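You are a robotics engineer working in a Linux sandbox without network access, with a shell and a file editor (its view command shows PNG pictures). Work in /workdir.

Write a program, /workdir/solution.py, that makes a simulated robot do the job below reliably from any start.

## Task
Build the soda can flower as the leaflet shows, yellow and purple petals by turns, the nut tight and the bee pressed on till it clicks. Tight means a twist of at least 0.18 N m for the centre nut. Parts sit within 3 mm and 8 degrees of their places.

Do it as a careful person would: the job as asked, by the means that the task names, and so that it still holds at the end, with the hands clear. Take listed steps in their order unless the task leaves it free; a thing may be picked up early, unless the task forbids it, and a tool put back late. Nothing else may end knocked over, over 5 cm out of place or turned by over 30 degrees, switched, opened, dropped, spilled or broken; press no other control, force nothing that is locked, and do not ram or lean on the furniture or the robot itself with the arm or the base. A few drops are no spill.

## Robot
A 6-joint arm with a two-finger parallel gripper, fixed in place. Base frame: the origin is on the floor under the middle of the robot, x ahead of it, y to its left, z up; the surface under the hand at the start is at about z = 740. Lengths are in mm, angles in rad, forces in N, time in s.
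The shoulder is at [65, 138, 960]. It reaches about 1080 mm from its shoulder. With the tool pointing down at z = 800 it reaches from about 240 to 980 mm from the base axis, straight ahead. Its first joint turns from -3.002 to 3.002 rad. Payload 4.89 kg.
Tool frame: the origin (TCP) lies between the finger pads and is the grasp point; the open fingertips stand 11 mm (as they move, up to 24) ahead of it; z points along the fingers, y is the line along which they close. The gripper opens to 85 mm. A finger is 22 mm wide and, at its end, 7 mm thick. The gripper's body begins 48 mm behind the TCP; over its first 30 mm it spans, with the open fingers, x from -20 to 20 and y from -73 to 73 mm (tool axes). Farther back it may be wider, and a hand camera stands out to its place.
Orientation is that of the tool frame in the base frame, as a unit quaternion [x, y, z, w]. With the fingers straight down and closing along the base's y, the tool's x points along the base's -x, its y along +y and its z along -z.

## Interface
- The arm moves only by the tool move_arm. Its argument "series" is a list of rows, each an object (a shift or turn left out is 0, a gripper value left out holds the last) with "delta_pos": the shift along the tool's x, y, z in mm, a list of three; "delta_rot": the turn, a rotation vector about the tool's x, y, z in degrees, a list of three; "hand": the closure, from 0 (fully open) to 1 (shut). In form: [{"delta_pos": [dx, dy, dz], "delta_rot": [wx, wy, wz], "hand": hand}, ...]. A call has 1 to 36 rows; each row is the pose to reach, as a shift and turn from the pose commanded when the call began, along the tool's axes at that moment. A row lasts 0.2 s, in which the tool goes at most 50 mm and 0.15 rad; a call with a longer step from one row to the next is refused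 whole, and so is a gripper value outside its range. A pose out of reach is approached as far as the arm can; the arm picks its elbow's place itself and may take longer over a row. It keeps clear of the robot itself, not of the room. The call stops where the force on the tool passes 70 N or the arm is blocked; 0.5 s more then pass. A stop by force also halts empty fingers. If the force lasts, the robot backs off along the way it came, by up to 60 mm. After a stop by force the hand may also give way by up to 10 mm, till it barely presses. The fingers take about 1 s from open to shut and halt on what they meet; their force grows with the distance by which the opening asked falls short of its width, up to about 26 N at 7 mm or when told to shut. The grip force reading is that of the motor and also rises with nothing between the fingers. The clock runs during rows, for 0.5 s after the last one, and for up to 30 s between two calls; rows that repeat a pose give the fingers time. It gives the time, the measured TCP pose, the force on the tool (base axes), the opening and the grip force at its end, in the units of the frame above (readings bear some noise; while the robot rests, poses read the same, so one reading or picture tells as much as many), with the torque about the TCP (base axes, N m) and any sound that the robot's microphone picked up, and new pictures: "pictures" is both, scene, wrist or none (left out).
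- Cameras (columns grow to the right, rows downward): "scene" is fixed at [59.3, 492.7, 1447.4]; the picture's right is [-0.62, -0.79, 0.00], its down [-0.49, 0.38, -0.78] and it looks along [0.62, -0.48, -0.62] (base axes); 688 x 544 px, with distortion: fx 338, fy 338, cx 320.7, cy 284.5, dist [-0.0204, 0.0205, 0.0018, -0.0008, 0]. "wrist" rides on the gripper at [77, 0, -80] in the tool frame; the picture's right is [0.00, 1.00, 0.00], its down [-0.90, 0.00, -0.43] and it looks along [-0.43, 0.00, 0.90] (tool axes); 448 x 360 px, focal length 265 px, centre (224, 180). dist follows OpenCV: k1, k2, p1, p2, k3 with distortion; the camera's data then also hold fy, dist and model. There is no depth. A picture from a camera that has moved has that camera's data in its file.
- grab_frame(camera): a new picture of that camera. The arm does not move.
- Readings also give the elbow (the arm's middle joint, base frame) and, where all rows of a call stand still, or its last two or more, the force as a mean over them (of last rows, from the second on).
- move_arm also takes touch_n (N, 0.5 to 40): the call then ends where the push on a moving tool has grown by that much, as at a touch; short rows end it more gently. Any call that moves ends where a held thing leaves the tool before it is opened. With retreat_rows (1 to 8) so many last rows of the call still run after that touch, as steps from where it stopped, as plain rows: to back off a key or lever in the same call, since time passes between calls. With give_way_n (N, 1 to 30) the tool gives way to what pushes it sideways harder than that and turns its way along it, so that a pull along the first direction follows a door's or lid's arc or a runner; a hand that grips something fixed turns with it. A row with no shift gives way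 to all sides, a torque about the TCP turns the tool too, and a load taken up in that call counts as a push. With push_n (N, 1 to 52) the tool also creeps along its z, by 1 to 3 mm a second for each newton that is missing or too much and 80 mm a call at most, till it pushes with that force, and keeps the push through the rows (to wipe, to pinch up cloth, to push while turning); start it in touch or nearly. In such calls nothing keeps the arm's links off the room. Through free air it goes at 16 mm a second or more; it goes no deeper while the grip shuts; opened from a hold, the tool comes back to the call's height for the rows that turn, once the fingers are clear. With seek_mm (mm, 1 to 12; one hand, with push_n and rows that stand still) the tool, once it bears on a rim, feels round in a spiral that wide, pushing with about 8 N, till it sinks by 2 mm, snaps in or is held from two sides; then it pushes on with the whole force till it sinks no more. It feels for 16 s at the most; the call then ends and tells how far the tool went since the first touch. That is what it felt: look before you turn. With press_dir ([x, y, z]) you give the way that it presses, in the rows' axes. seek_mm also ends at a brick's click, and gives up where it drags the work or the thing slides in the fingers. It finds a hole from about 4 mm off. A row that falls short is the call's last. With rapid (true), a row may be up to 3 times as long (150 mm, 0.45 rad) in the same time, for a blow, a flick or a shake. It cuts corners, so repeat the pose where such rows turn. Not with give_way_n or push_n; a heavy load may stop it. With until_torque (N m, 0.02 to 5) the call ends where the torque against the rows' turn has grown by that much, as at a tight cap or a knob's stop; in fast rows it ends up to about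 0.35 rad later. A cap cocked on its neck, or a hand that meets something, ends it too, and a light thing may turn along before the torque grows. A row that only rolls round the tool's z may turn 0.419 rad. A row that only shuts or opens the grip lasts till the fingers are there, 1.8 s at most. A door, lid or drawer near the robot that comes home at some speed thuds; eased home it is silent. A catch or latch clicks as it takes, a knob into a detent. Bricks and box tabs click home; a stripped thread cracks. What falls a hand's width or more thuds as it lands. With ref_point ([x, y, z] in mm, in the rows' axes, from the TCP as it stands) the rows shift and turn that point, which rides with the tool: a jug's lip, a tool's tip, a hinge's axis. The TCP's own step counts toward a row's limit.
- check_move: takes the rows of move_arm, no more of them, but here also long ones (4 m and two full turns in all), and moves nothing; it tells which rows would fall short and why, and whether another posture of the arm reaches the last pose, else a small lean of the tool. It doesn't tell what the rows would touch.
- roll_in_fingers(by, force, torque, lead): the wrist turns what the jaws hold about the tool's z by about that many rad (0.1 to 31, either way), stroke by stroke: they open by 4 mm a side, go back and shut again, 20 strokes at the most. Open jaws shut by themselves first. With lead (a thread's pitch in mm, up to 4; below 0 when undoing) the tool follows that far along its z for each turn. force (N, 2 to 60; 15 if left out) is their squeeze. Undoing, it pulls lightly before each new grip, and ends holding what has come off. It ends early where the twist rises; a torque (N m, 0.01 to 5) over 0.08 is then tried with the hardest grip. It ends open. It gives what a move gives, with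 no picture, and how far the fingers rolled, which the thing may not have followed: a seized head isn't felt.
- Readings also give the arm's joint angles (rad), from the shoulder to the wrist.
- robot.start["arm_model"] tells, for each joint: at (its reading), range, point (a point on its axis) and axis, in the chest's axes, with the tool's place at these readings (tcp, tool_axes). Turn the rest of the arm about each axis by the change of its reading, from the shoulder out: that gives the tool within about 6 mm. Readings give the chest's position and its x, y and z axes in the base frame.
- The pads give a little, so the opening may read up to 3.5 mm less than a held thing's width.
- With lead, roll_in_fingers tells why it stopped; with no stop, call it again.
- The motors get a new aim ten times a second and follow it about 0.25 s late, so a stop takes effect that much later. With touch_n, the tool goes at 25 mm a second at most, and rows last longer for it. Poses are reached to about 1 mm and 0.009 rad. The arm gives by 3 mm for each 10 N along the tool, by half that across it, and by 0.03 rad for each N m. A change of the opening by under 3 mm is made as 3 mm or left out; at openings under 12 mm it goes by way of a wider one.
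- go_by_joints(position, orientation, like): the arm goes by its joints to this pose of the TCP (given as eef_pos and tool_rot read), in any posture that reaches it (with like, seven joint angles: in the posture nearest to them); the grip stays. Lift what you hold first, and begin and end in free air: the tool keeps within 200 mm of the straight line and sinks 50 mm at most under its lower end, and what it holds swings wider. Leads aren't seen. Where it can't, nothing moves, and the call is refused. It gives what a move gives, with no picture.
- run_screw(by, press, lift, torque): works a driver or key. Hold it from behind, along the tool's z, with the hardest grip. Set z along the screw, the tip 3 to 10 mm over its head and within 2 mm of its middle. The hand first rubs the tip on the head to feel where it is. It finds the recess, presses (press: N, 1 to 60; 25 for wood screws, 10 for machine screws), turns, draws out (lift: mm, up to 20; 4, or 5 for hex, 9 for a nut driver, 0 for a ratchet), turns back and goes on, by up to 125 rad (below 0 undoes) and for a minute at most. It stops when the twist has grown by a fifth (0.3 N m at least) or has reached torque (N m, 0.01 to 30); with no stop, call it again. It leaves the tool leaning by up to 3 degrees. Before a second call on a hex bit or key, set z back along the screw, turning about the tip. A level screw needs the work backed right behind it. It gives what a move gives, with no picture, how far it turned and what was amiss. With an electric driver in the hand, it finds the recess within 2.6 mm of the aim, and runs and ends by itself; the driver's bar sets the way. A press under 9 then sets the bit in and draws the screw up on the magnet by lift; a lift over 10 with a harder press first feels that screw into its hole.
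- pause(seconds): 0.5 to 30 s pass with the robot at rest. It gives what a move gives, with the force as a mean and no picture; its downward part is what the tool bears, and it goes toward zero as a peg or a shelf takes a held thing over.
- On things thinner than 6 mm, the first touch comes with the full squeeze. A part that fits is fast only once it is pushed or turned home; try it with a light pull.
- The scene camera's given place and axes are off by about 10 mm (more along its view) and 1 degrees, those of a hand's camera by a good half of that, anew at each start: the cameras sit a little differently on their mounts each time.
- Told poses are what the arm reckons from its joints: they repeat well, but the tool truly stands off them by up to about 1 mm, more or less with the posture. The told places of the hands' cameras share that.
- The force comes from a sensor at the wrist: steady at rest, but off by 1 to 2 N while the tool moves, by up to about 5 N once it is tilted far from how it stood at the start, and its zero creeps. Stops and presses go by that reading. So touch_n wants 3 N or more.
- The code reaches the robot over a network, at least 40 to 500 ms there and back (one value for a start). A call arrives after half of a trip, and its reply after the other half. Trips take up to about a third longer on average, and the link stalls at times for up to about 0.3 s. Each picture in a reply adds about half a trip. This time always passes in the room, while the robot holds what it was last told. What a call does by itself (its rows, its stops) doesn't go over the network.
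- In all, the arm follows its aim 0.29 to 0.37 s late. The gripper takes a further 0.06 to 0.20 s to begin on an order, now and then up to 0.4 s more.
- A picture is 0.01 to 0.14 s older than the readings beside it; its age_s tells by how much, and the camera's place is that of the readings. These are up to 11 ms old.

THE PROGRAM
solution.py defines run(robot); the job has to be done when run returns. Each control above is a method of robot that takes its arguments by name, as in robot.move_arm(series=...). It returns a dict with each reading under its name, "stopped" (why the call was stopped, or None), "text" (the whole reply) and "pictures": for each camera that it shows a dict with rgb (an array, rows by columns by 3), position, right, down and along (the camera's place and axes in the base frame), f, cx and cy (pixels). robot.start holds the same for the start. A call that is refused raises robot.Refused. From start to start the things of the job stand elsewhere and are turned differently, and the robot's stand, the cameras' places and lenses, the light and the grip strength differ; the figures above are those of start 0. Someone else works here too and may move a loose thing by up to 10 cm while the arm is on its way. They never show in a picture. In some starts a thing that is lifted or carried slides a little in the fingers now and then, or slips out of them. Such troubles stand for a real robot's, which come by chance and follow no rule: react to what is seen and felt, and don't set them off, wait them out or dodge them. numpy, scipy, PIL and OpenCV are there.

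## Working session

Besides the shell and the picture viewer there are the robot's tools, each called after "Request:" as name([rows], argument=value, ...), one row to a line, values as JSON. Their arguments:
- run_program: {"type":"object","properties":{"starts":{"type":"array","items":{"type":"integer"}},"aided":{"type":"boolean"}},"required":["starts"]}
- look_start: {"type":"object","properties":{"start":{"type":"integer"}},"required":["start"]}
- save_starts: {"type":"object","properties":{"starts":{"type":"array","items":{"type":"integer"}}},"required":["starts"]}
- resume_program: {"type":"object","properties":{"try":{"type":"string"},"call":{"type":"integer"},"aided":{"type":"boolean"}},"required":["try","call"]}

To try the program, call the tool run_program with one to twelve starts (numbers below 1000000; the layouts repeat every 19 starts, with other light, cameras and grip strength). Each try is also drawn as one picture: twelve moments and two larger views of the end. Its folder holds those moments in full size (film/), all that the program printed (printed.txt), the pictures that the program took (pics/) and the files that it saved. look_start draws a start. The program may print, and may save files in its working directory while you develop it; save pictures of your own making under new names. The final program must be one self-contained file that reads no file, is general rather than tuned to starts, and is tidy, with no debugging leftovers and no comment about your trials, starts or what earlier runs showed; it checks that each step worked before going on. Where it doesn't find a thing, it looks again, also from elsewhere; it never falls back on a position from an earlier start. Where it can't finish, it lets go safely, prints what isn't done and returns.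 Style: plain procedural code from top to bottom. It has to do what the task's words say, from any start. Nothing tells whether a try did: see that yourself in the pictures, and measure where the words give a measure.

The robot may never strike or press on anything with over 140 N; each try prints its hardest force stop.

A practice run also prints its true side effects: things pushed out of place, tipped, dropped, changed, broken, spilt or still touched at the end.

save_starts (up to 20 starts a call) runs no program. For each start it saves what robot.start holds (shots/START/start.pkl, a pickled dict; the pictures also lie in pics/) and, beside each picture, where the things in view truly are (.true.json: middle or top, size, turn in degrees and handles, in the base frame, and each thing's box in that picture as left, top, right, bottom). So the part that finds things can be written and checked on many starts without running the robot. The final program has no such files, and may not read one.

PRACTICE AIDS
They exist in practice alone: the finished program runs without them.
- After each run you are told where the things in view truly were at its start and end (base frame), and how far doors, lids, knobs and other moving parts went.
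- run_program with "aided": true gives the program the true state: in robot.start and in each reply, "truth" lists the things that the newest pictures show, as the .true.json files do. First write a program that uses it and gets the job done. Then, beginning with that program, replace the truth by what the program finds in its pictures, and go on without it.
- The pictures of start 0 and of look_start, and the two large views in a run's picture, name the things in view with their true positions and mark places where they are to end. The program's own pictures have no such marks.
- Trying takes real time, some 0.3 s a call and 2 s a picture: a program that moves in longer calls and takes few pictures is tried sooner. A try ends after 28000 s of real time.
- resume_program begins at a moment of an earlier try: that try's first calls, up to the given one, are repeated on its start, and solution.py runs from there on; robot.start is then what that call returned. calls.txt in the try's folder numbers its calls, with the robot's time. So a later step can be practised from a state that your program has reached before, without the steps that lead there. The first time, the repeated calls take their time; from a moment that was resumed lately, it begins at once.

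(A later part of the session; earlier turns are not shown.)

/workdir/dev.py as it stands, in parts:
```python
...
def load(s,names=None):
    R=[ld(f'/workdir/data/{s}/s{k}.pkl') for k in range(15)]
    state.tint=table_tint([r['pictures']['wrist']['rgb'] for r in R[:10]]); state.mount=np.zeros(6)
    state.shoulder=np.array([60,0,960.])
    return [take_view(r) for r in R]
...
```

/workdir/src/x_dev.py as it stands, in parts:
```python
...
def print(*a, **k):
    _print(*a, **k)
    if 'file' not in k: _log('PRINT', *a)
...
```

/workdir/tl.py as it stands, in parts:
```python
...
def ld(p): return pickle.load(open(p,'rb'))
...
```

View /workdir/v/end_a.png

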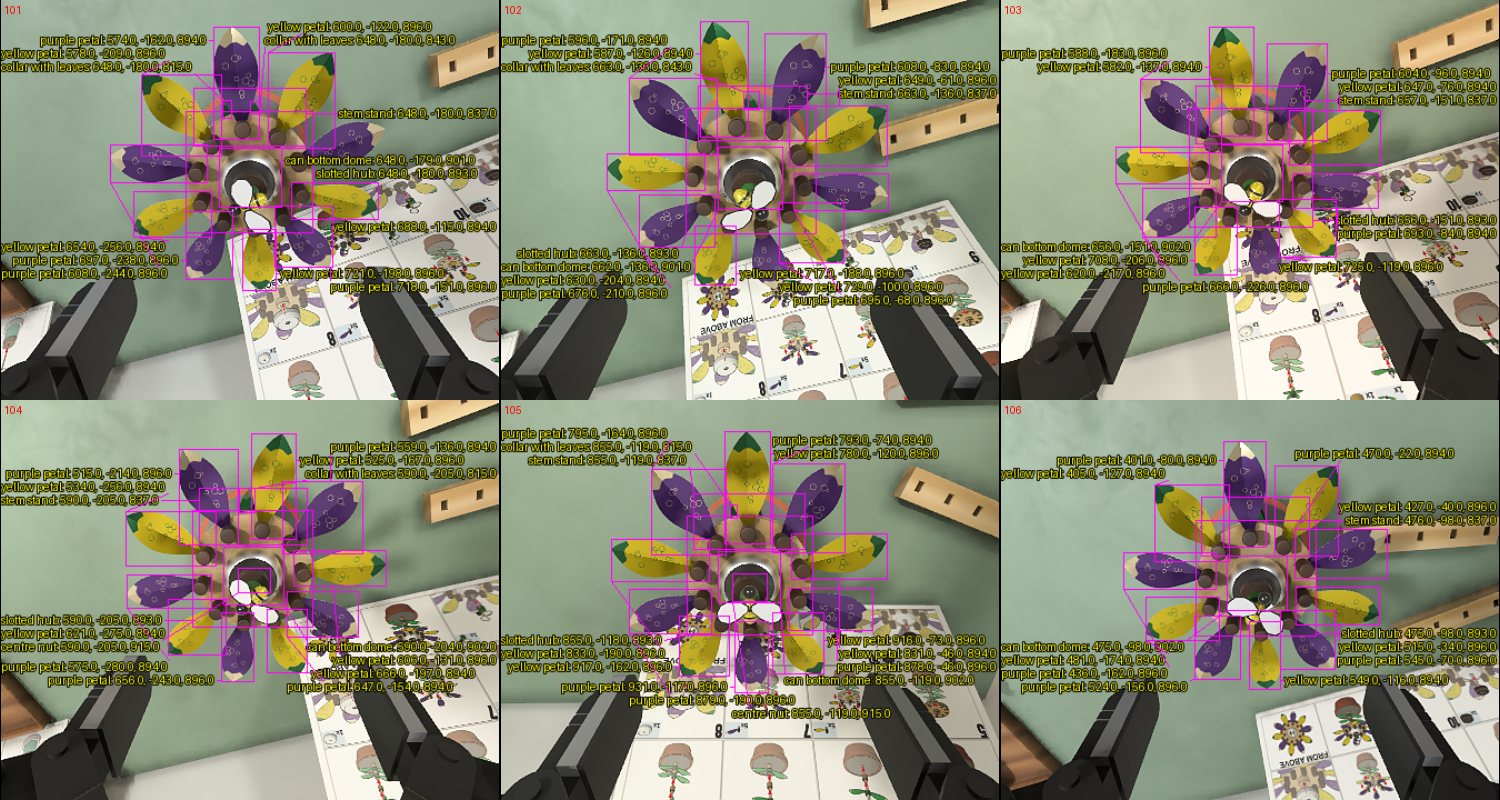

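View /workdir/v/end_b.png

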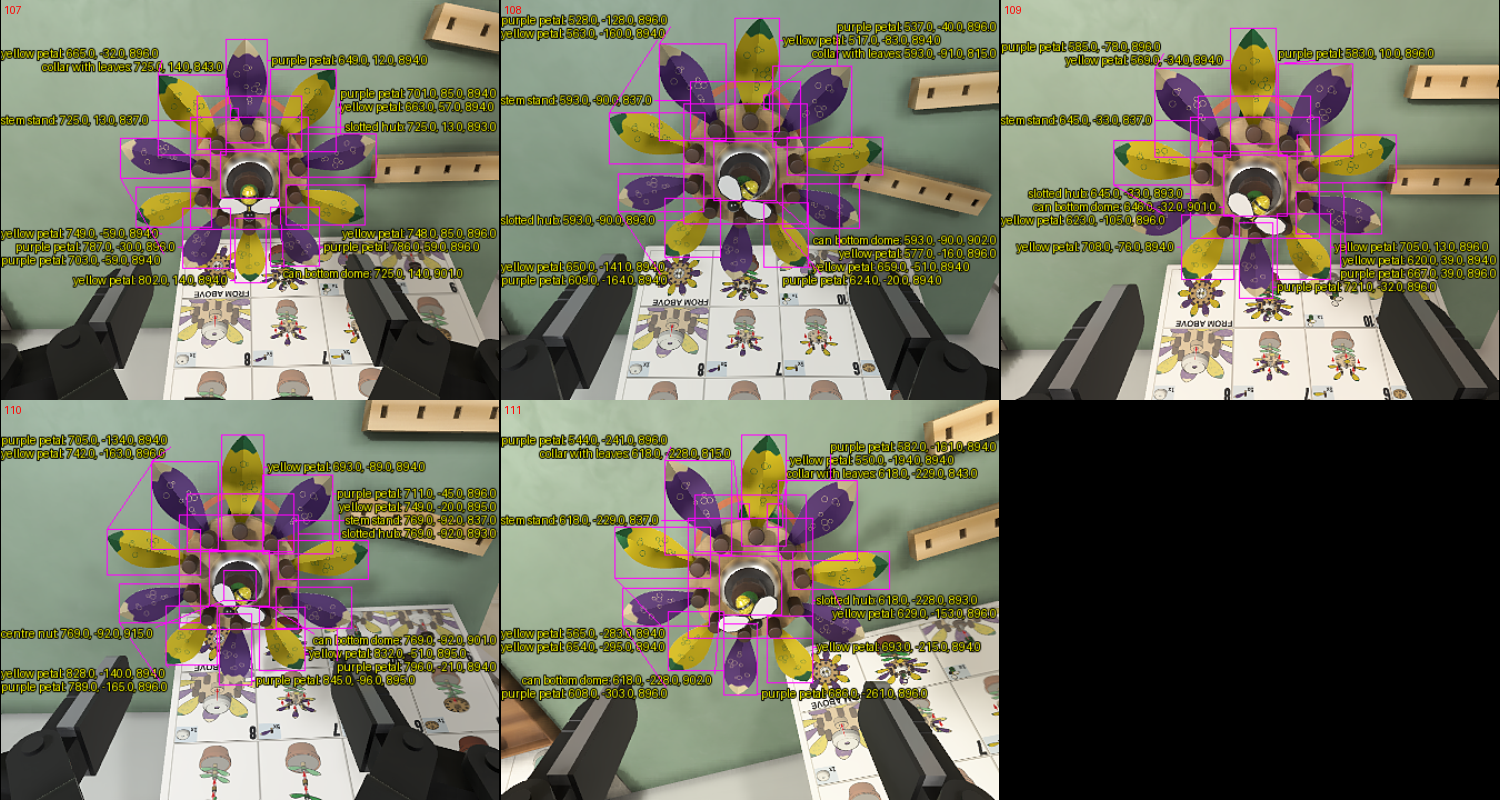

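```bash
cd /workdir && sed -n 405,427p src/70_actions.py; sed -n 514,682p src/70_actions.py; grep -n -A32 "^def places_for" src/*.py
```

```text
def holding_at(pose):
    """The tool pose that holds the load at this pose."""
    return compose(pose, inverse(state.load.held))


def imbalance(index):
    """How lopsided the hub is loaded with one more petal in this slot."""
    return np.linalg.norm(sum(spoke(36 * slot) for slot in range(10) if slot == index or slot in state.built))


def best_place(places, height, drawback=lambda name: 0.0):
    """Of the named poses the one that the hand reaches with most ease."""
    spheres = scenery()
    options = []
    for name, pose in places:
        last = arm_posture(*holding_at(shifted(pose, height * UP)))[1]
        options.append((abs(last - arm_posture(*state.aim)[1]) / 30 + abs(last) / 60 + 30 * drawback(name), (name, pose)))
    place, _ = roomiest(options, lambda place: place_room(state.load.kind, holding_at(shifted(place[1], height * UP)), spheres))
    if place is None:
        raise Setback("there is no room to place the " + state.load.kind)
    return place


def show_load(pose):
    """Holds the load at this pose and measures how it sits in the fingers; gives the view."""
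    part = state.load
    go(holding_at(pose))
    run_poses([state.aim], look=True)
    if abs(finger_gap() - SHAPES[part.kind].width) > 2.5:
        raise Setback("the " + part.kind + " has slipped in the fingers")
    view = take_view(state.reply)
    check_hold(part, view)
    return view


def line_up(pose, earlier=()):
    """Holds the load at this pose and measures it and the flower, in this view and the earlier ones."""
    views = [*earlier, show_load(pose)]
    if not track_flower(views):
        raise Setback("the flower is not where it was")
    return views


def hole_miss(hole, goal):
    """How far the held part's hole, at this height in it, is off the goal."""
    error = compose(compose(tool_pose(), state.load.held), (hole * UP, np.eye(3)))[0] - goal
    return error, np.hypot(error[0], error[1]) / 0.25


def thread(part, seat, lowest=892.0):
    """Leads the held part down the stem until it is at its seat, the TCP is at its lowest or it meets something."""
    _, (_, R) = best_place(places_for(part.kind), 0)
    ahead, aside = (unit(level(holding_at((UP, R))[1][:, axis], 0)) for axis in (0, 1))
    hole = DOME_HOLE if part.kind == "dome" else 0.0
    back = 62 if part.kind in ("leaves", "calyx", "hub") else 40
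    for offset in (0 * ahead, 1.2 * ahead, -1.2 * ahead, aside, -aside, 2.4 * ahead, -2.4 * ahead):
        top = stem_top(line_up((level(state.stand, STEM_TOP + 22) - back * ahead, R))[0]) + offset
        move(holding_at((top + 14 * UP, R)))
        height = 2.5 + hover(holding_at((top + (2.5 - hole) * UP, R)), lambda: hole_miss(hole, top + 2.5 * UP))[2]
        feel(shifted(state.aim, -(height + 6) * UP), step=3, force=7)
        if compose(tool_pose(), part.held)[0][2] + hole < STEM_TOP - 4:
            feel(holding_at((level(top, max(TABLE_Z + seat, lowest - part.held[0][2])), R)), force=6)
            return R
        move(holding_at((top + 14 * UP, R)), step=5)
    raise Setback("the " + part.kind + " did not go onto the stem")


def stack_ring(part, name, seat):
    """Slides a spacer, a collar, the hub or the dome down the stem; the fingers stay above the petals' knobs."""
    R = thread(part, seat + 1.5, 933.5 if name == "dome" else 892)
    state.built[name] = part.kind, (seat * UP, R)
    let_go(SHAPES[part.kind].width + (6 if name == "dome" else 12), STEM_TOP + 35 - state.aim[0][2])
    if not (is_seated(name, [take_view(state.reply)]) or any(is_seated(name, [view]) for view in find_flower())):
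        del state.built[name]
        raise Setback("the " + part.kind + " is not at its place on the stem")


def touch_stem(R):
    """Sets the held petal's tab on the stem's end, unless the bee is on; gives the TCP's height there."""
    top = level(hub_pose()[0], STEM_TOP - TAB[2])
    expected = holding_at((top, R))[0][2]
    if "bee" in state.built:
        return expected
    move(holding_at((top + 8 * UP, R)), step=20)
    feel(holding_at((top - 6 * UP, R)), step=3)
    heights = []
    for _ in range(2):
        run_poses([shifted(state.aim, -0.8 * UP)] * 2)
        heights.append(tool_pose()[0][2])
    move(holding_at((top + 8 * UP, R)), step=4)
    if abs(np.mean(heights) - expected) > 3:
        raise Setback("the petal's tab did not meet the stem where it should")
    return np.mean(heights)


def tab_offset(view, index, touched):
    """Where the view shows the held tab's end, in the axes of its slot.

    One view does not tell how far off the tab is; the height at which it touched the stem does.
    """
    p, R = guess = hub_pose()
    free, spheres = [slot for slot in range(10) if slot not in state.built], in_the_way(view)
    outline = unblocked(lambda eye: hub_outline(eye, free), guess, spheres[spheres[:, 2] > p[2] + 9])
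    fits = [fit_pose(outline, (p, attitude(yaw) @ R), [view], [2, 2, 0.3, 0.05, 0.05, 3]) for yaw in (0, -1, 1, -2, 2)]
    share, hub = max(fits, key=lambda fit: fit[0])
    if share < 0.3:
        raise Setback("the flower is not where it was")
    mouth, axes = slot_pose(index, hub)
    p, R = compose((view.p, view.R), state.load.held)
    near_edge = np.array([(x, np.sign((view.eye - p) @ R[:, 1]) * TAB[1], TAB[2]) for x in np.linspace(-3, 3, 13)])
    pixel = project(view, p + R @ TAB_END) + [0, brightening(view, p + near_edge @ R.T) - 0.1]
    return (on_level(view, pixel, mouth[2] + view.p[2] - touched + STEM_OVER_HUB) - mouth) @ axes


def tab_miss(index, touched):
    """How far the held tab's end is off its place just over the slot."""
    error = tab_offset(take_view(state.reply), index, touched) - TAB_AIM
    return slot_pose(index, hub_pose())[1] @ error, max(abs(error) / (0.09, 0.15, 0.7))


def size_up(petal):
    """Measures the held petal and the hub from several sides; gives the free slot of its colour that it is to go into."""
    index, seat = best_place(places_for(petal.kind), 0, imbalance)
    for angle in (0, -50, 50, 180):
        pose = shifted(seat, 55 * spoke(36 * index + angle + heading(hub_pose()[1][:, 0])) + 62 * UP)
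        if petal.clearness < 0.75 and place_room(petal.kind, holding_at(pose), scenery()) > 5:
            show_load(pose)
    views, across = [], seat[1][:, 1]
    for shift in (45 * UP + 22 * across, 45 * UP - 22 * across, 62 * UP):
        views = line_up(shifted(slot_pose(index, hub_pose()), shift), views)
    if petal.clearness < 0.4 or np.linalg.norm(petal.held[0] - petal.gripped[0]) > 3.5:
        raise Setback("the " + petal.kind + " petal has slid in the fingers")
    return index


def set_petal(petal):
    """Lowers the held petal's tab into a slot without touching the hub, which would shake out the others."""
    for _ in range(4):
        index = size_up(petal)
        seat = slot_pose(index, hub_pose())
        touched = touch_stem(seat[1])
        p, R = holding_at(shifted(seat, seat[1] @ TAB_AIM))
        move((level(p, touched + 8), R), step=20)
        hover((level(p, touched - STEM_OVER_HUB + TAB_AIM[2]), R), lambda: tab_miss(index, touched), look=True)
        if not has_shifted(petal, take_view(state.reply)):
            break
        move(shifted(state.aim, 20 * UP), step=5)
        petal.clearness = 0.3
    else:
        raise Setback("the " + petal.kind + " petal does not sit still in the fingers")
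    mouth = touched - STEM_OVER_HUB
    if not (sink(mouth - np.array([0.6, 2.5, 3.8, 5.1]), 1.7) and sink(mouth - np.array([7.2, 9.3, 11.3]), 3)):
        move(shifted(state.aim, 20 * UP), step=3)
        raise Setback("the " + petal.kind + " petal did not go into its slot")
    if tool_pose()[0][2] > mouth + TAB[2] + 1:
        sink([state.aim[0][2] - 0.6], 3)
    state.built[index] = petal.kind, shifted(slot_pose(index, hub_pose()), -state.stand)
    let_go(18.5, 30)


def screw_nut(part):
    """Runs the nut down the thread until it is tight."""
    thread(part, SEATS["nut"])
    state.built["nut"] = "nut", (SEATS["nut"] * UP, np.eye(3))
    state.load = None
    slide = part.held[0][2] - part.gripped[0][2]
    if slide > 1.5:
        set_gap(36)
        feel(backed(state.aim, -slide), step=2)
    for _ in range(6):
        reply = take_reply(state.robot.roll_in_fingers(by=20, force=20, torque=0.22, lead=1.25))
        on_nut = finger_gap() > SHAPES["nut"].width
        tight = on_nut and "rose to the torque" in (reply["stopped"] or "")
        if tight or not on_nut:
            break
    move(backed(state.aim, 45), step=10, look=True)
    if not (tight and (is_seated("nut", [take_view(state.reply)]) or is_seated("nut", find_flower()))):
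        del state.built["nut"]
        raise Stuck("the nut is not down on the dome" if tight else "the nut does not get tight")


def press_bee(part):
    """Presses the bee's cap onto the stem's end until it clicks."""
    clicks = state.clicks
    R = thread(part, SEATS["bee"])
    for _ in range(16):
        if state.clicks == clicks and abs(state.reply["wrist_force"][2]) < 48:
            move(shifted(state.aim, -2 * UP), step=2)
    if state.clicks == clicks:
        move(shifted(state.aim, 40 * UP), step=5)
        raise Setback("the bee did not click")
    state.built["bee"] = "bee", (SEATS["bee"] * UP, R)
src/60_plan.py:181:def places_for(kind):
src/60_plan.py-182-    """The poses on the flower that the part may take now, each with its name."""
src/60_plan.py-183-    if kind in PETALS:
src/60_plan.py-184-        return [(index, slot_pose(index, hub_pose())) for index in range(PETALS.index(kind), 10, 2) if index not in state.built]
src/60_plan.py-185-    yaw = heading(hub_pose()[1][:, 0]) if "hub" in state.built else state.axis
src/60_plan.py-186-    period = 72 if kind == "bee" else SHAPES[kind].period or 12
src/60_plan.py-187-    return [(kind, (level(state.stand, STEM_TOP + 5), attitude(yaw + offset))) for offset in range(0, 360, period)]
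src/60_plan.py-188-
src/60_plan.py-189-
src/60_plan.py-190-def grips_for(part, to_place):
src/60_plan.py-191-    """Tool poses in the part's frame by which it can be taken, each with a penalty.
src/60_plan.py-192-
src/60_plan.py-193-    Between its neighbours on the hub a petal has room only with the fingers in line with its blade.
src/60_plan.py-194-    """
src/60_plan.py-195-    shape = SHAPES[part.kind]
src/60_plan.py-196-    tip = fingertip(shape.width)
src/60_plan.py-197-    if part.kind in PETALS:
src/60_plan.py-198-        yaws = [(side + offset, abs(offset) / 2) for side in (90, 270) for offset in (0, -12, 12)]
src/60_plan.py-199-        yaws = yaws if to_place else [(yaw, 0) for yaw in range(0, 360, 15)]
src/60_plan.py-200-    elif part.kind == "leaves":
src/60_plan.py-201-        yaws = [(side + offset, abs(offset) / 3) for side in (0, 180) for offset in (0, -15, 15, -30, 30)]
src/60_plan.py-202-    elif part.kind == "bee":
src/60_plan.py-203-        yaws = [(0, 0), (180, 0)]
src/60_plan.py-204-    else:
src/60_plan.py-205-        yaws = [(yaw, 0) for yaw in range(0, 360, 12)]
src/60_plan.py-206-    grips = []
src/60_plan.py-207-    for pitch in (0, -10, 10, -20, 20):
src/60_plan.py-208-        point = (shape.tips + max(0.0, 11 * np.sin(np.radians(abs(pitch))) - 1)) * UP
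src/60_plan.py-209-        for yaw, penalty in yaws:
src/60_plan.py-210-            R = downward(yaw, pitch)
src/60_plan.py-211-            grips.append((penalty + abs(pitch) * (1.0 if part.kind in PETALS else 2.5), (point - tip * R[:, 2], R)))
src/60_plan.py-212-    return grips
src/60_plan.py-213-
```

```bash
cd /workdir && ls; ls v | head -80; ls start0 start0/pics shots 2>/dev/null | head -40
```

```text
build.sh
cal1.py
col.py
d71.pkl
dev.py
drops.pkl
drops071.pkl
e.py
e1.py
e2.py
e20.py
e21.py
e22.py
e3.py
e4.py
e70.py
e71.py
e72.py
e73.py
e74.py
e75.py
e76.py
e77.py
ed.py
ev.py
found.pkl
lib0.py
mont.py
mos.py
petalfit.py
pics
pol.py
q.sh
queue.txt
res.sh
runs
s.sh
sb.py
shots
show.py
solution.py
src
src_bak_a
src_bak_b
src_bak_c
src_bak_d
src_bak_e
src_bak_f
src_bak_g
src_bak_h
src_bak_i
src_bak_j
src_bak_k
start0
t1.py
t10.py
t100.py
t101.py
t102.py
t103.py
t104.py
t105.py
t106.py
t107.py
t108.py
t109.py
t11.py
t110.py
t111.py
t112.py
t113.py
t114.py
t115.py
t116.py
t12.py
t120.py
t121.py
t122.py
t123.py
t124.py
t125.py
t126.py
t127.py
t128.py
t129.py
t13.py
t130.py
t131.py
t132.py
t133.py
t134.py
t135.py
t136.py
t137.py
t138.py
t139.py
t14.py
t140.py
t15.py
t16.py
t17.py
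t18.py
t19.py
t2.py
t20.py
t21.py
t22.py
t23.py
t3.py
t30.py
t31.py
t32.py
t33.py
t34.py
t35.py
t36.py
t37.py
t38.py
t39.py
t4.py
t40.py
t41.py
t42.py
t43.py
t44.py
t45.py
t46.py
t47.py
t48.py
t49.py
t5.py
t50.pkl
t50.py
t6.py
t60.py
t61.py
t62.py
t7.py
t70.py
t71.py
t72.py
t73.py
t74.py
t75.py
t76.py
t77.py
t8.py
t80.py
t81.py
t82.py
t83.py
t84.py
t85.py
t86.py
t87.py
t88.py
t9.py
t90.py
t91.py
t92.py
t93.py
t94.py
t95.py
tl.py
v
a.png
b.png
b1.png
b2.png
b3.png
c.png
end_a.png
end_b.png
sc0.png
sc12.png
sc16.png
sc4.png
sc8.png
wr0.png
wr12.png
shots:
0
1
10
11
12
13
14
15
16
17
18
2
3
4
5
6
7
8
9

start0:
pics

start0/pics:
000_scene.json
000_scene.png
000_wrist.json
000_wrist.png
```

```bash
cd /workdir && ls pics | head -30; ls runs | sed 's/_start.*//' | sort -u | tr '\n' ' '; echo; for r in 061_start12 069_start88 007_start13 035_start39; do echo "$r: $(ls runs/$r | wc -l) files; $(ls runs/$r | sed 's/[0-9]\+/N/g' | sort | uniq -c | tr '\n' ' ')"; done; cat dev.py; cat src/x_dev.py
```

```text
002 003 004 005 006 007 008 009 010 011 012 013 014 016 017 018 019 020 021 022 023 024 025 026 027 028 029 030 031 032 033 034 035 036 037 038 039 040 041 042 043 044 045 046 047 048 049 050 051 052 053 054 055 056 057 058 059 060 061 062 063 064 065 066 067 068 069 070 071 072 073 074 075 
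061_start12: 499 files;       1 calls.txt      20 ckN.pkl     103 fN_N.pkl       1 film.png       1 log.txt       1 printed.txt     370 rN.pkl       1 rec.pkl       1 solution.py 
069_start88: 358 files;       1 calls.txt      20 ckN.pkl     100 fN_N.pkl       1 film.png       1 log.txt       1 printed.txt     233 rN.pkl       1 solution.py 
007_start13: 46 files;       1 calls.txt       1 film.png       7 pNa.pkl       7 pNb.pkl       7 pNc.pkl       7 pNd.pkl       7 pNe.pkl       7 pNf.pkl       1 printed.txt       1 solution.py 
035_start39: 296 files;       1 calls.txt      20 ckN.pkl     108 fN_N.pkl       1 film.png       1 log.txt       1 printed.txt     163 rN.pkl       1 solution.py 
import glob,sys,time,pickle
for f in sorted(glob.glob('/workdir/src/[0-9]*.py')): exec(compile(open(f).read(),f,'exec'))
from tl import ld,sheet
PAL=np.uint8([(120,150,120),(255,255,255),(160,160,170),(230,180,120),(255,240,0),(0,200,0),(170,0,220),(110,50,20),(255,90,40),(0,0,0),(0,0,120)])
def pal(v):
    l=v.labels; im=PAL[np.log2(np.maximum(l&1023,1)).astype(int)].copy(); im[l&1024>0]//=2; im[l==HIDDEN]=(0,0,120); return im
def load(s,names=None):
    R=[ld(f'/workdir/data/{s}/s{k}.pkl') for k in range(15)]
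    state.tint=table_tint([r['pictures']['wrist']['rgb'] for r in R[:10]]); state.mount=np.zeros(6)
    state.shoulder=np.array([60,0,960.])
    return [take_view(r) for r in R]
def rgb(v): return v.smooth.clip(0,255).astype(np.uint8)
def crop(v,p,outl=(),half=60,s=3,img=None):
    c=project(v,np.array(p,float)); im=cv2.getRectSubPix(rgb(v) if img is None else img,(2*half,2*half),tuple(map(float,c)))
    im=cv2.resize(im,None,fx=s,fy=s,interpolation=cv2.INTER_CUBIC)
    for o,pose in outl:
        for u,w in (project(v,visible_outline(o,pose,v)[0])-c+half)*s-.5: cv2.circle(im,(int(round(u)),int(round(w))),1,(255,0,0),-1)
    return im
def rv(d,n):
    r=ld(f'/workdir/runs/{d.replace("/","_start")}/r{n:03d}.pkl'); r['pictures']['wrist']['rgb']=cv2.imdecode(r['pictures']['wrist']['rgb'],1)
    state.tint,state.mount=(r['tint'] if r['tint'] is not None else rv(d,20 if n<20 else n+3) and state.tint),r['mount']; v=take_view(r); v.n=n; v.truth=r.get('truth',[]); v.rgb=r['pictures']['wrist']['rgb']; return v
import re
def nums(s): return [np.array(list(map(float,g.split()))) for g in re.findall(r'\(([-\d. ]+)\)',s)]
def pose_of(p,e): return p,Rotation.from_euler('ZYX',e,degrees=True).as_matrix()
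def holds(d):
    """(n, held before, hub fit) for first in-hand petal views of a run"""
    L=open(f'/workdir/runs/{d.replace("/","_start")}/log.txt').read().split('\n'); out=[]; kind=None; n=0; first=False
    for i,l in enumerate(L):
        if l.startswith(' pick'): kind=l.split()[1]; first=True
        if l.startswith('    #'): n=int(l.split()[0][1:])
        if l.startswith('  held before') and first:
            first=False; p,e=nums(l); p,R=pose_of(p,e); out.append((kind,n,(p,TOOL_DOWN@R),pose_of(*nums(L[i+3])[:2])))
    return out
def resid(v,points,tangents,reach=3):
    pix,nrm,w=edges_near(v,points,tangents,reach); e=((pix-project(v,points))*nrm).sum(1)
    return np.where((w>0.3)&(labels_at(v,points)!=HIDDEN),e,np.nan),nrm
def surveys(d):
    """for each complete look round of a run: (picture numbers up to its last stock line, that line)"""
    out=[]; pics=None
    for l in open(f'/workdir/runs/{d.replace("/","_start")}/log.txt'):
        if l.startswith(' look_afresh'): pics=[]; out.append([pics,''])
        elif l.startswith(('STEP','SHIFT')): pics=None
        elif pics is not None and l.startswith('    #') and 'PIC' in l: pics.append(int(l.split()[0][1:]))
        elif pics is not None and l.startswith('  closer'): out[-1][1]=l
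    return out
def load_ck(p):
    for k,v in pickle.load(open('/workdir/runs/'+p,'rb')).items(): setattr(state,k,v)


# ---- development wrapper
import pickle as _pk, time as _tm, os as _os, copy as _cp, traceback as _tb
_L = SimpleNamespace(n=0, fit=0, f=None, truth={})
def _log(*a):
    if _L.f is None: _L.f = open('log.txt', 'w')
    print(*a, file=_L.f, flush=True)
def _r(v, d=1): return '(' + ' '.join(('%.' + str(d) + 'f') % x for x in np.ravel(v)) + ')'
def _ypr(R): return Rotation.from_matrix(R).as_euler('ZYX', degrees=True)
def _ps(pose): return _r(pose[0]) + _r(_ypr(pose[1]))
class _Robot:
    def __init__(s, r): s.r = r; s.start = r.start; s.Refused = r.Refused
    def __getattr__(s, name):
        def call(**k):
            rep = getattr(s.r, name)(**k); _L.n += 1
            heard = [l for l in rep['text'].split('\n') if l.startswith('heard')]
            st = (rep['stopped'] or '')[:110]
            if st.startswith('the force on the tool changed'): st = 'TOUCH'
            R = Rotation.from_quat(rep['tool_rot']).as_matrix() @ TOOL_DOWN
            _log('    #%d %.0fs' % (_L.n, rep['time_s']), name[:4], 'T' if 'touch_n' in k else '', _r(rep['eef_pos']), _r(_ypr(R), 0), 'F', _r(rep['wrist_force']), 'g', rep['finger_gap'], 'PIC' if rep.get('pictures') else '', st, *heard)
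            if rep.get('pictures'):
                q = dict(rep); q['pictures'] = {'wrist': dict(rep['pictures']['wrist'])}
                q['pictures']['wrist']['rgb'] = cv2.imencode('.png', q['pictures']['wrist']['rgb'])[1]
                q['mount'], q['tint'] = state.mount, state.tint
                _pk.dump(q, open('r%03d.pkl' % _L.n, 'wb'))
            _L.last = rep
            return rep
        return call
def _wrap(name, before=None, after=None):
    f = globals()[name]
    def g(*a, **k):
        if before: before(*a, **k)
        out = f(*a, **k)
        if after: after(out, *a, **k)
        return out
    globals()[name] = g
def _tv(out, reply): out.n = _L.n if reply is _L.last else -1; out.truth = reply.get('truth', [])
_wrap('take_view', after=_tv)
def _near(views, p):
    T = [t for v in views for t in getattr(v, 'truth', [])]
    if not T: return ''
    t = min(T, key=lambda t: np.linalg.norm(np.array(t['centre']) - p))
    return 'truth %s %s yaw %s tilt %s' % (t['name'][:8], _r(t['centre']), t.get('yaw'), t.get('tilt')) if np.linalg.norm(np.array(t['centre']) - p) < 60 else ''
def _fp(out, outline, guess, views, *a, **k):
    _L.last_fit = out
    if out[0] >= getattr(_L, 'best', 0): _L.best, _L.best_fit = out[0], out
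    if getattr(_L, 'quiet', 0): return
    _pk.dump([(v.n, project(v, visible_outline(outline, out[1], v)[0])) for v in views], open('f%03d_%d.pkl' % (_L.n, _L.fit), 'wb')); _L.fit += 1
    _log('   fit%d' % (_L.fit - 1), 'share %.2f' % out[0], _ps(out[1]), 'moved', _r(out[1][0] - guess[0]), _r(Rotation.from_matrix(out[1][1] @ guess[1].T).as_rotvec(degrees=True)))
_wrap('fit_pose', after=_fp)
def _q(d):
    def f(*a, **k): _L.quiet = getattr(_L, 'quiet', 0) + d
    return f
for _n in ('find_parts', 'calibrate', 'track_hub', 'check_hold', 'tab_offset'): _wrap(_n, _q(1), _q(-1))
_wrap('calibrate', after=lambda out, *a: _log('  calib', len(out[0]), round(out[1], 2), _r(state.mount, 2)))
_wrap('take_stock', after=lambda out, *a: _log('  stock', *['%s%s%.2f' % (p.kind[:3], _r(p.pose[0], 0), p.score) for p in state.loose]))
_wrap('recheck', after=lambda out, part, views: _log('  recheck %.2f' % part.score, _near(views, middle_of(part.kind, part.pose))))
_wrap('check_hold', lambda part, v: setattr(_L, 'best', 0) or part.clearness == 0.3 and _log('  held before', _ps((part.gripped[0], TOOL_DOWN @ part.gripped[1]))), lambda out, part, v: _log('  held after ', _ps((part.held[0], TOOL_DOWN @ part.held[1])), '%.2f %.2f' % (_L.best, part.clearness)))
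_wrap('measure_part', after=lambda out, kind, pose, views: kind in TUMBLED and not getattr(_L, 'quiet', 0) and _log('  measure', kind, '%.2f' % out[0], _ps(out[1])))
_wrap('look_closer', after=lambda out, v: _log('  closer', *['%s%s%.2f' % (p.kind, _ps(p.pose), p.score) for p in state.loose if p.kind in TUMBLED], 'missing', list(filter(is_missing, SHAPES))))
_wrap('resting_place', after=lambda out, part: _log('  resting', out and _ps(out)))
_wrap('count_petals', after=lambda out, v: _log('  slots', ''.join(state.built[i][0][0] if i in state.built else '.' for i in range(10))))
_wrap('stem_top', after=lambda out, v: _log('  stem', _r(out - state.stand)))
_wrap('track_flower', after=lambda out, views: _log('  track', out, _ps(hub_pose()) if 'hub' in state.built else _r(state.stand), _near(views, level(state.stand, 890 if 'hub' in state.built else 837))))
_wrap('tab_offset', lambda *a: setattr(_L, 'best', 0), lambda out, *a: _log('  tab', _r(out, 2), '%.2f' % _L.best_fit[0], _ps(_L.best_fit[1])))
_wrap('touch_stem', after=lambda out, *a: _log('  touched %.2f' % out, 'predicted %.2f' % (STEM_TOP - (state.aim[1] @ (state.load.held[0] + state.load.held[1] @ TAB_END))[2])))
_wrap('is_seated', _q(1), lambda out, name, v: (_q(-1)(), _log('  seated', name, out)))
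_wrap('has_shifted', _q(1), lambda out, *a: (_q(-1)(), _log('  shifted', out)))
_wrap('stray_petal', _q(1), lambda out, *a: (_q(-1)(), _log('  stray', out and out.kind + _ps(out.pose) + '%.2f' % out.score)))
_wrap('edge_share', _q(1), _q(-1))
def _cb(*a): _q(1)(); _L.best = 0
def _ca(out, seat, v): _q(-1)(); _log('  crooked', out, '%.2f dz %.1f swing %.1f' % (_L.best_fit[0], _L.best_fit[1][0][2] - seat[0][2], swing(_L.best_fit[1][1], seat[1])))
_wrap('is_crooked', _cb, _ca)
_wrap('look_at', after=lambda out, m, *a: _log('  look_at', _r(m), out and state.loose[-1].kind + _ps(state.loose[-1].pose) + '%.2f' % state.loose[-1].score))
def _ck():
    _pk.dump({k: v for k, v in vars(state).items() if k not in ('robot', 'reply')}, open('ck%03d.pkl' % _L.n, 'wb'))
_wrap('do_step', lambda name, kind: (_log('STEP', name, kind, '#%d' % _L.n), _ck()))
_wrap('shift_part', lambda part: (_log('SHIFT', part.kind, _ps(part.pose), '#%d' % _L.n), _ck()))
_wrap('pick_up', lambda part, *a: _log(' pick', part.kind, _ps(part.pose)))
for _n in ('look_closer', 'put_down', 'push_out', 'lift_away', 'clear_flower', 'look_for_knobs', 'look_afresh', 'tidy_up', 'find_flower', 'thread', 'set_petal', 'let_go'): _wrap(_n, lambda *a, _n=_n, **k: _log(' ' + _n))
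_print = print
def print(*a, **k):
    _print(*a, **k)
    if 'file' not in k: _log('PRINT', *a)
_run = run
def run(robot):
    try: _run(_Robot(robot))
    except Exception: _log(_tb.format_exc()); _print(_tb.format_exc()[-600:])
    _print('calls', _L.n, 'time', _L.last['time_s'])
```

```bash
cd /workdir && cat > t150.py <<'E'
import glob,pickle,re,sys,numpy as np
from tl import ld
for d in sorted(glob.glob('runs/061_start*')+glob.glob('runs/035_start*')):
    fs=sorted(glob.glob(d+'/r[0-9]*.pkl'),key=lambda f:int(re.findall(r'r(\d+)\.pkl',f)[0]))
    steps=[(int(l.split('#')[1]),l.split()[2]) for l in open(d+'/log.txt') if l.startswith('STEP')]
    seq={}
    for f in fs:
        n=int(re.findall(r'r(\d+)\.pkl',f)[0]); T=ld(f).get('truth',[])
        for t in T:
            z=t['centre'][2]; nm=t['name']
            key=None
            if 'leaves' in nm and 812<z<818: key='L1'
            if 'leaves' in nm and 840<z<846: key='L2'
            if 'calyx' in nm and 868<z<876: key='C'
            if 'hub' in nm and 891<z<895: key='H'
            if 'stand' in nm: key='S'
            if key:
                s=seq.setdefault(key,[]); y=t['yaw']
                if not s or abs((y-s[-1][1]+180)%360-180)>1.5: s.append((n,y,[k for m,k in steps if m<=n][-1:] ))
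    cks=sorted(glob.glob(d+'/ck*.pkl'))
    ax=None
    try:
        import types
        ax=pickle.load(open(cks[0],'rb'))['axis']
    except Exception as e: ax=str(e)[:30]
    print(d,'axis',ax)
    for k in ('S','L1','L2','C','H'): print('   ',k,' '.join('%d:%.0f(%s)'%(n,y,''.join(s)[:3]) for n,y,s in seq.get(k,[])[:12]))
E
python3 t150.py
```

```text
runs/035_start39 axis 8.976459237981842
    S 3:-44() 471:-49(bee)
    L1 98:3(spa) 471:-2(bee)
    L2 133:-167(spa) 471:-171(bee)
    C 170:142(hub) 471:138(bee)
    H 189:117(hub) 471:113(bee)
runs/035_start41 axis 1.3859294944748513
    S 3:-74() 834:-76(bee)
    L1 88:179(spa)
    L2 123:-169(spa) 834:-171(bee)
    C 158:-147(hub) 461:154(yel) 834:152(bee)
    H 176:-35(hub) 274:-39(yel) 275:-85(yel) 461:-165(yel) 834:-167(bee)
runs/035_start43 axis 2.1921357478457573
    S 3:93()
    L1 73:177(spa)
    L2 113:-6(spa)
    C 149:-145(hub)
    H 171:-35(hub)
runs/035_start45 axis -7.240865841008578
    S 3:-109()
    L1 100:-4(spa)
    L2 139:-8(spa)
    C 177:-77(hub) 785:-65(yel)
    H 198:-79(hub) 241:-82(yel) 487:-95(pur) 785:-76(yel)
runs/035_start47 axis -16.836303533167296
    S 3:-31()
    L1 97:170(spa)
    L2 132:-16(spa)
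    C 169:136(hub)
    H 186:-89(hub) 298:-98(yel) 299:-107(yel) 300:-103(yel)
runs/035_start48 axis -0.0821922915887825
    S 3:174() 38:160(spa)
    L1 123:-3(spa)
    L2 
    C 
    H 
runs/035_start49 axis -13.523160777497676
    S 3:-86()
    L1 117:167(spa)
    L2 173:167(spa)
    C 210:-86(hub)
    H 228:-51(hub)
runs/035_start52 axis list index out of range
    S 3:-100()
    L1 
    L2 
    C 
    H 
runs/035_start53 axis -0.2246476130068693
    S 3:162()
    L1 81:-176(spa)
    L2 116:0(spa)
    C 154:-143(hub)
    H 174:-72(hub)
runs/035_start54 axis -17.080980591415496
    S 3:-86()
    L1 70:-11(spa) 451:-7(bee)
    L2 106:166(spa)
    C 142:124(hub) 451:102(bee)
    H 162:162(hub) 451:133(bee)
runs/035_start55 axis -2.3286910054343863
    S 3:-96()
    L1 83:3(spa)
    L2 118:-2(spa)
    C 152:-148(hub) 368:-150(yel)
    H 170:105(hub) 366:103(yel) 368:93(yel)
runs/035_start56 axis 5.378818466391092
    S 3:-90()
    L1 121:-174(spa)
    L2 158:-170(spa)
    C 193:70(hub)
    H 211:-66(hub)
runs/061_start0 axis 3.8243960963197985
    S 3:180()
    L1 78:-176(spa)
    L2 110:4(spa) 508:2(pur)
    C 143:-67(hub) 269:-65(yel) 270:-67(yel) 388:-69(yel) 441:-67(yel) 442:-69(yel) 506:-71(pur)
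    H 179:-68(hub) 216:-70(yel) 268:-68(yel) 269:-66(yel) 270:-69(yel) 271:-71(yel) 273:-69(yel) 325:-67(yel) 327:-69(yel) 385:-66(yel) 388:-68(yel) 406:-66(yel)
runs/061_start12 axis 7.548630739365034
    S 3:23()
    L1 69:-172(spa)
    L2 102:8(spa) 533:6(pur) 594:8(pur) 600:6(pur) 656:8(pur) 657:6(pur)
    C 137:-65(hub) 477:-67(pur) 594:-65(pur) 596:-67(pur) 656:-65(pur) 657:-67(pur) 725:-65(pur) 727:-68(pur) 748:-66(pur)
    H 153:-173(hub) 186:-171(yel) 187:-173(yel) 188:-175(yel) 189:-173(yel) 245:-171(yel) 246:-173(yel) 361:-171(yel) 362:-173(yel) 368:-175(yel) 419:-173(yel) 421:-175(yel)
runs/061_start13 axis -6.004803909163336
    S 3:-91()
    L1 79:173(spa) 381:175(yel) 557:173(pur) 675:175(pur) 741:173(pur)
    L2 114:-9(spa) 439:-7(yel) 442:-9(yel) 495:-7(pur) 497:-9(pur) 675:-7(pur) 677:-9(pur)
    C 149:-76(hub) 319:-74(yel) 321:-76(yel) 381:-74(yel) 383:-77(yel) 440:-74(yel) 442:-77(yel) 495:-75(pur) 497:-77(pur) 555:-75(pur) 557:-77(pur) 675:-75(pur)
    H 165:-78(hub) 204:-80(yel) 264:-78(yel) 267:-80(yel) 319:-77(yel) 321:-80(yel) 380:-78(yel) 381:-76(yel) 382:-78(yel) 383:-80(yel) 387:-78(yel) 440:-75(yel)
runs/061_start24 axis 2.1323202392247893
    S 3:93()
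    L1 99:-1(spa)
    L2 
    C 
    H 
runs/061_start29 axis -0.11012222229859958
    S 3:174()
    L1 76:-180(spa)
    L2 108:0(spa) 440:2(yel) 443:0(yel)
    C 163:4(hub) 271:6(yel) 273:4(yel) 383:6(yel)
    H 179:-71(hub) 218:-73(yel) 219:-71(yel) 328:-74(yel) 330:-72(yel) 441:-70(yel) 442:-72(yel)
runs/061_start44 axis -11.616975064761018
    S 3:92()
    L1 62:-24(spa) 481:-26(pur)
    L2 98:163(spa) 249:161(yel) 481:159(pur) 533:161(pur) 535:159(pur) 704:157(pur)
    C 134:-70(hub) 367:-72(yel) 422:-70(yel) 481:-73(pur) 533:-70(pur) 534:-72(pur) 646:-74(pur) 702:-72(pur) 704:-74(pur)
    H 157:23(hub) 191:25(yel) 193:23(yel) 305:21(yel) 306:23(yel) 479:25(pur) 481:22(pur) 533:25(pur) 534:23(pur) 593:21(pur) 644:23(pur) 646:21(pur)
runs/061_start53 axis -0.22258107976957575
    S 3:162()
    L1 68:-173(spa)
    L2 104:-1(spa) 327:1(yel) 329:-1(yel) 448:-3(yel) 623:-1(pur) 686:-3(pur)
    C 138:-149(hub) 327:-146(yel) 328:-148(yel) 385:-151(yel) 388:-149(yel)
    H 175:-72(hub) 211:-70(yel) 213:-72(yel) 327:-70(yel) 328:-72(yel) 383:-70(yel) 385:-73(yel) 445:-71(yel) 446:-69(yel) 448:-71(yel) 514:-73(pur) 567:-71(pur)
runs/061_start8 axis -8.698380532242709
    S 3:91()
    L1 57:8(spa)
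    L2 116:165(spa) 379:163(yel) 434:165(yel) 491:163(pur) 551:165(pur) 554:163(pur)
    C 151:-79(hub) 268:-81(yel) 324:-83(yel) 376:-81(yel) 378:-83(yel)
    H 170:-82(hub) 205:-80(yel) 207:-83(yel) 265:-81(yel) 266:-79(yel) 267:-81(yel) 322:-79(yel) 323:-81(yel) 377:-79(yel) 378:-81(yel) 384:-83(yel) 434:-80(yel)
```

```bash
cd /workdir && sed -n 1,60p src/70_actions.py; sed -n 150,312p src/70_actions.py; sed -n 425,435p src/70_actions.py
```

```text
# ---------------------------------------------------------------- looking

SURVEY = ([(410, y, -12) for y in (280, 80, -120, -320, -520)] + [(570, y, -12) for y in (-520, -320, -120, 80, 280)]
          + [(690, 280, 3), (700, 80, 3), (700, -120, 3), (690, -320, 3), (660, -520, 8)])
EDGES = ([(270, y, 0.3) for y in (320, 110, -100, -310, -520)] + [(480, -700, -0.3), (760, -680, -0.7)]
         + [(1000, y, -0.7) for y in (-420, -120, 180)] + [(760, 420, -0.4), (480, 420, -0.2)])


def go(pose, gap=None, look=False):
    """Travels to the pose; gives the view from there if asked for."""
    if not travel(pose, gap, look):
        raise Setback("the arm found no way through")
    return take_view(state.reply) if look else None


def look_from(target, towards_eye, distance, gap=85):
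    pose = viewpoint(target, towards_eye, distance, gap)
    return [take_view(state.reply)] if pose and travel(pose, gap, look=True) else []


def rise():
    """Draws the hand back and up, clear of all that is on the table."""
    move(backed(state.aim, 30), step=15)
    for _ in range(3):
        if travel(within_reach((state.aim[0], downward(lean_and_yaw(*state.aim)[1])), 1060)):
            return
        feel(backed(state.aim, 50), force=6)
    feel(within_reach(state.aim, 1060), force=8)


def look_round():
    """Takes pictures of the whole table from above."""
    rise()
    replies = []
    for x, y, pitch in SURVEY:
        R = downward(0, pitch)
        if move((np.array([x, y, 1130.0]) - R @ CAMERA_AT, R), gap=85, look=True):
            replies.append(state.reply)
    if state.tint is None:
        state.tint = table_tint([reply["pictures"]["wrist"]["rgb"] for reply in replies[:10]])
    return [take_view(reply) for reply in replies]


def flower_spheres():
    return np.vstack([np.zeros((0, 4))] + [spheres_of(kind, shifted(pose, state.stand)) for kind, pose in state.built.values()])


def blank_out(view):
    """Marks as hidden what the flower covers in the view."""
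    for sphere in flower_spheres():
        depth = (sphere[:3] - view.eye) @ view.axes[:, 2]
        if depth > 40:
            middle = [int(v) for v in project(view, sphere[:3])]
            cv2.circle(view.labels, middle, int(view.f * (sphere[3] + 5) / depth), HIDDEN, -1)
    return view


def still_needed(kind):
    return NEEDED[kind] - sum(built == kind for built, _ in state.built.values())

        look_for_knobs(views)


def get_bearings():
    """Maps the table, calibrates the camera and finds the stand and the parts."""
    views = look_round()
    for calibrated in (False, True):
        map_table(views)
        stands, hubs = (find_parts(kind, views, 0.3, 4 if calibrated else 1) for kind in ("stand", "hub"))
        if not stands or not hubs:
            raise Setback("the stand or the hub is not in sight")
        state.stand = level(stands[0].pose[0], TABLE_Z)
        take_stock(views)
        map_obstacles()
        if not calibrated:
            middle = hubs[0].pose[0] + HUB_THICK * UP
            close = [view for side in (-90, 0, 90)
                     for view in look_from(middle, UP - 0.45 * spoke(heading(middle) + side), 190)]
            for _ in range(3):
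                used, error = calibrate(close + views_of(middle, views, 5), hubs[0])
            yaws = [heading(view.R[:, 0]) for view in used]
            if len(used) < 4 or error > 0.6 or np.linalg.norm(spoke(np.array(yaws)).mean(0)) > 0.92:
                raise Setback("the camera is not calibrated")
            for view in views:
                place_camera(view, state.mount)
    complete_stock(views)
    map_obstacles()
    state.axis = arm_posture(state.stand + 200 * UP, downward())[0] + 18


def unblocked(outline, pose, spheres):
    """The outline without the points that the spheres hide from the eye."""
    centres = (spheres[:, :3] - pose[0]) @ pose[1]

    def seen(eye):
        points, tangents = outline(eye)
        offsets = centres - points[:, None]
        along = (offsets * unit(eye - points)[:, None]).sum(2)
        free = ~((along > spheres[:, 3]) & ((offsets ** 2).sum(2) - along ** 2 < spheres[:, 3] ** 2)).any(1)
        return points[free], tangents[free]

    return seen


def in_the_way(view):
    """Spheres round all that may hide a part of the flower in this view."""
    held = [spheres_of(state.load.kind, compose((view.p, view.R), state.load.held))] if state.load else []
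    return np.vstack([flower_spheres(), *held])


def track_stand(views):
    """Follows the pot and its stem; tells whether the views, and the newest by itself, show them."""
    guess = state.stand, np.eye(3)
    outline = unblocked(lambda eye: joined(stand_outline(eye), stem_outline(eye)), guess, in_the_way(views[0]))
    share, pose = fit_pose(outline, guess, views, [3, 3, 0.3, 0.01, 0.01, 0.01])
    if min(share, edge_share(outline, pose, views[-1:])) < 0.3:
        return False
    state.stand = level(pose[0], TABLE_Z)
    return True


def set_hub(pose, colours):
    """Notes where the hub is, and the petals in its slots."""
    state.stand = level(pose[0], TABLE_Z)
    hub = (pose[0][2] - TABLE_Z) * UP, attitude(heading(pose[1][:, 0]))
    state.built = {name: entry for name, entry in state.built.items() if name not in range(10)}
    state.built["hub"] = "hub", hub
    state.built.update({index: (colour, slot_pose(index, hub)) for index, colour in colours.items()})


def track_hub(views):
    """Follows the hub on the stem, and the petals with it; tells whether the views show it."""
    colours = {index: state.built[index][0] for index in range(10) if index in state.built}
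    free = [index for index in range(10) if index not in colours]
    p, R = hub_pose()
    spheres, fits = in_the_way(views[-1]), []
    spheres = spheres[spheres[:, 2] > p[2] + 9]
    for shifts in ([0 * UP], ring(5, 0, 6)):
        for guess in [(p + shift, attitude(yaw) @ R) for shift in shifts for yaw in range(-16, 17, 4)]:
            outline = unblocked(lambda eye: hub_outline(eye, free), guess, spheres)
            share, pose = fit_pose(outline, guess, views, [3, 3, 0.8, 0.3, 0.3, 3], reaches=(5, 3, 2, 1.5))
            fits.append((share * slot_match(pose, views), pose))
        score, pose = max(fits, key=lambda fit: fit[0])
        if score > 0.33:
            outline = unblocked(lambda eye: raised_hub_outline(eye, free), pose, spheres)
            _, pose = fit_pose(outline, pose, list(map(without_wood, views)), [1, 1, 0.8, 0.3, 0.3, 1.5], reaches=(2, 1.5, 1.5))
            set_hub(pose, colours)
            return True
    return False


def is_crooked(seat, views):
    """Whether the views show the petal at this seat too high or askew."""
    guesses = [compose(seat, (z * UP, attitude(0, pitch)))
               for z, pitch in ((0, 2), (4, 10), (7, 18), (2, -6), (3, -14), (5, -22), (7, -30))]
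    fits = [fit_pose(petal_outline, guess, views, [0.5, 0.5, 2, 1.5, 4, 2], seat[1]) for guess in guesses]
    share, pose = max(fits, key=lambda fit: fit[0])
    return share < 0.4 or pose[0][2] - seat[0][2] > 2.6 or swing(pose[1], seat[1]) > 7.5


def count_petals(views):
    """Reads from the views which slots hold which petals; yellow ones count as the even slots.

    Once the nut clamps the hub, so that a petal can be drawn out safely, a crooked one does not count.
    """
    hub, colours = hub_pose(), {}
    for index in range(10):
        seats = [compose(slot_pose(index, hub), (z * UP, attitude(0, pitch))) for z, pitch in ((0, 4), (5, 11))]
        score, colour = max((pose_match(SHAPES[colour].marks[:2], seat, views), colour) for colour in PETALS for seat in seats)
        if score > 0.55 and not ("nut" in state.built and is_crooked(slot_pose(index, hub), views)):
            colours[index] = colour
    if sum(colour != PETALS[index % 2] for index, colour in colours.items()) > len(colours) / 2:
        hub, colours = (hub[0], hub[1] @ attitude(36)), {(index - 1) % 10: colour for index, colour in colours.items()}
    set_hub(hub, colours)


def is_seated(name, views):
    """Whether the views show a part of the stack at its place on the stem."""
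    kind, pose = state.built[name]
    shape, (p, R) = SHAPES[kind], shifted(pose, state.stand)
    guesses = [(p, attitude(yaw) @ R) for yaw in ((0, -8, 8, -16, 16, -24, 24) if shape.period else (0,))]
    share, pose = max((fit_pose(shape.outline, guess, views, [0.5, 0.5, 1.5, 0.5, 0.5, 4]) for guess in guesses), key=lambda fit: fit[0])
    return share > 0.35 and abs(pose[0][2] - p[2]) < 3.5 and pose_match(shape.marks[:1], pose, views) > 0.25


def track_flower(views):
    return track_hub(views) if "hub" in state.built else track_stand(views)


def stem_top(view):
    """Where the stem's end is, by a view from above and by what stands round it."""
    share, pose = fit_pose(stem_outline, (state.stand, np.eye(3)), [view], [1, 1, 0.01, 0.01, 0.01, 0.01], reaches=(3, 2, 1.5))
    seen = share > 0.55 and apart(pose[0], state.stand) < 2
    return level((pose[0] + state.stand) / 2 if seen else state.stand, STEM_TOP)


def find_flower(all_round=False):
    """Looks for the stand, or the hub once it is on, and counts the petals; gives the views."""
    kind, known = "hub" if "hub" in state.built else "stand", state.stand
    height, distance, marks = (894, 190, HUB_FROM_AFAR) if kind == "hub" else (850, 250, SHAPES[kind].marks)

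    def look(sides, lean, distance):
        return [view for side in sides
                for view in look_from(level(state.stand, height), UP - lean * spoke(heading(state.stand) + side), distance)]

    for side in (0, -60, 60):
        views = look((side - 50, side + 50), 0.5, distance)
        if views and track_flower(views):
            if all_round or "nut" in state.built:
                views += look((side + 110, side + 180, side - 110, side), 0.6, distance)
                track_flower(views)
            if kind == "hub":
                count_petals(views)
            return views
        state.stand = known
        wide, foot = look([side], 0.3, 310), hub_pose()[0] if kind == "hub" else known
        guesses = [(foot + [x, y, 0], np.eye(3)) for x in range(-130, 131, 5) for y in range(-130, 131, 5)]
        if wide:
            state.stand = level(search_pose(marks, guesses, wide + views, [3, 3, 0, 0, 0, 0])[1][0], TABLE_Z)
    state.stand = known
    raise Setback("the " + kind + " is not to be found")


    return place


def let_go(gap, clear):
    """Opens the fingers and draws them straight back."""
    set_gap(gap)
    state.load = None
    return move(backed(state.aim, clear), step=8, look=True)


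def find_again(middle, away, within):
```

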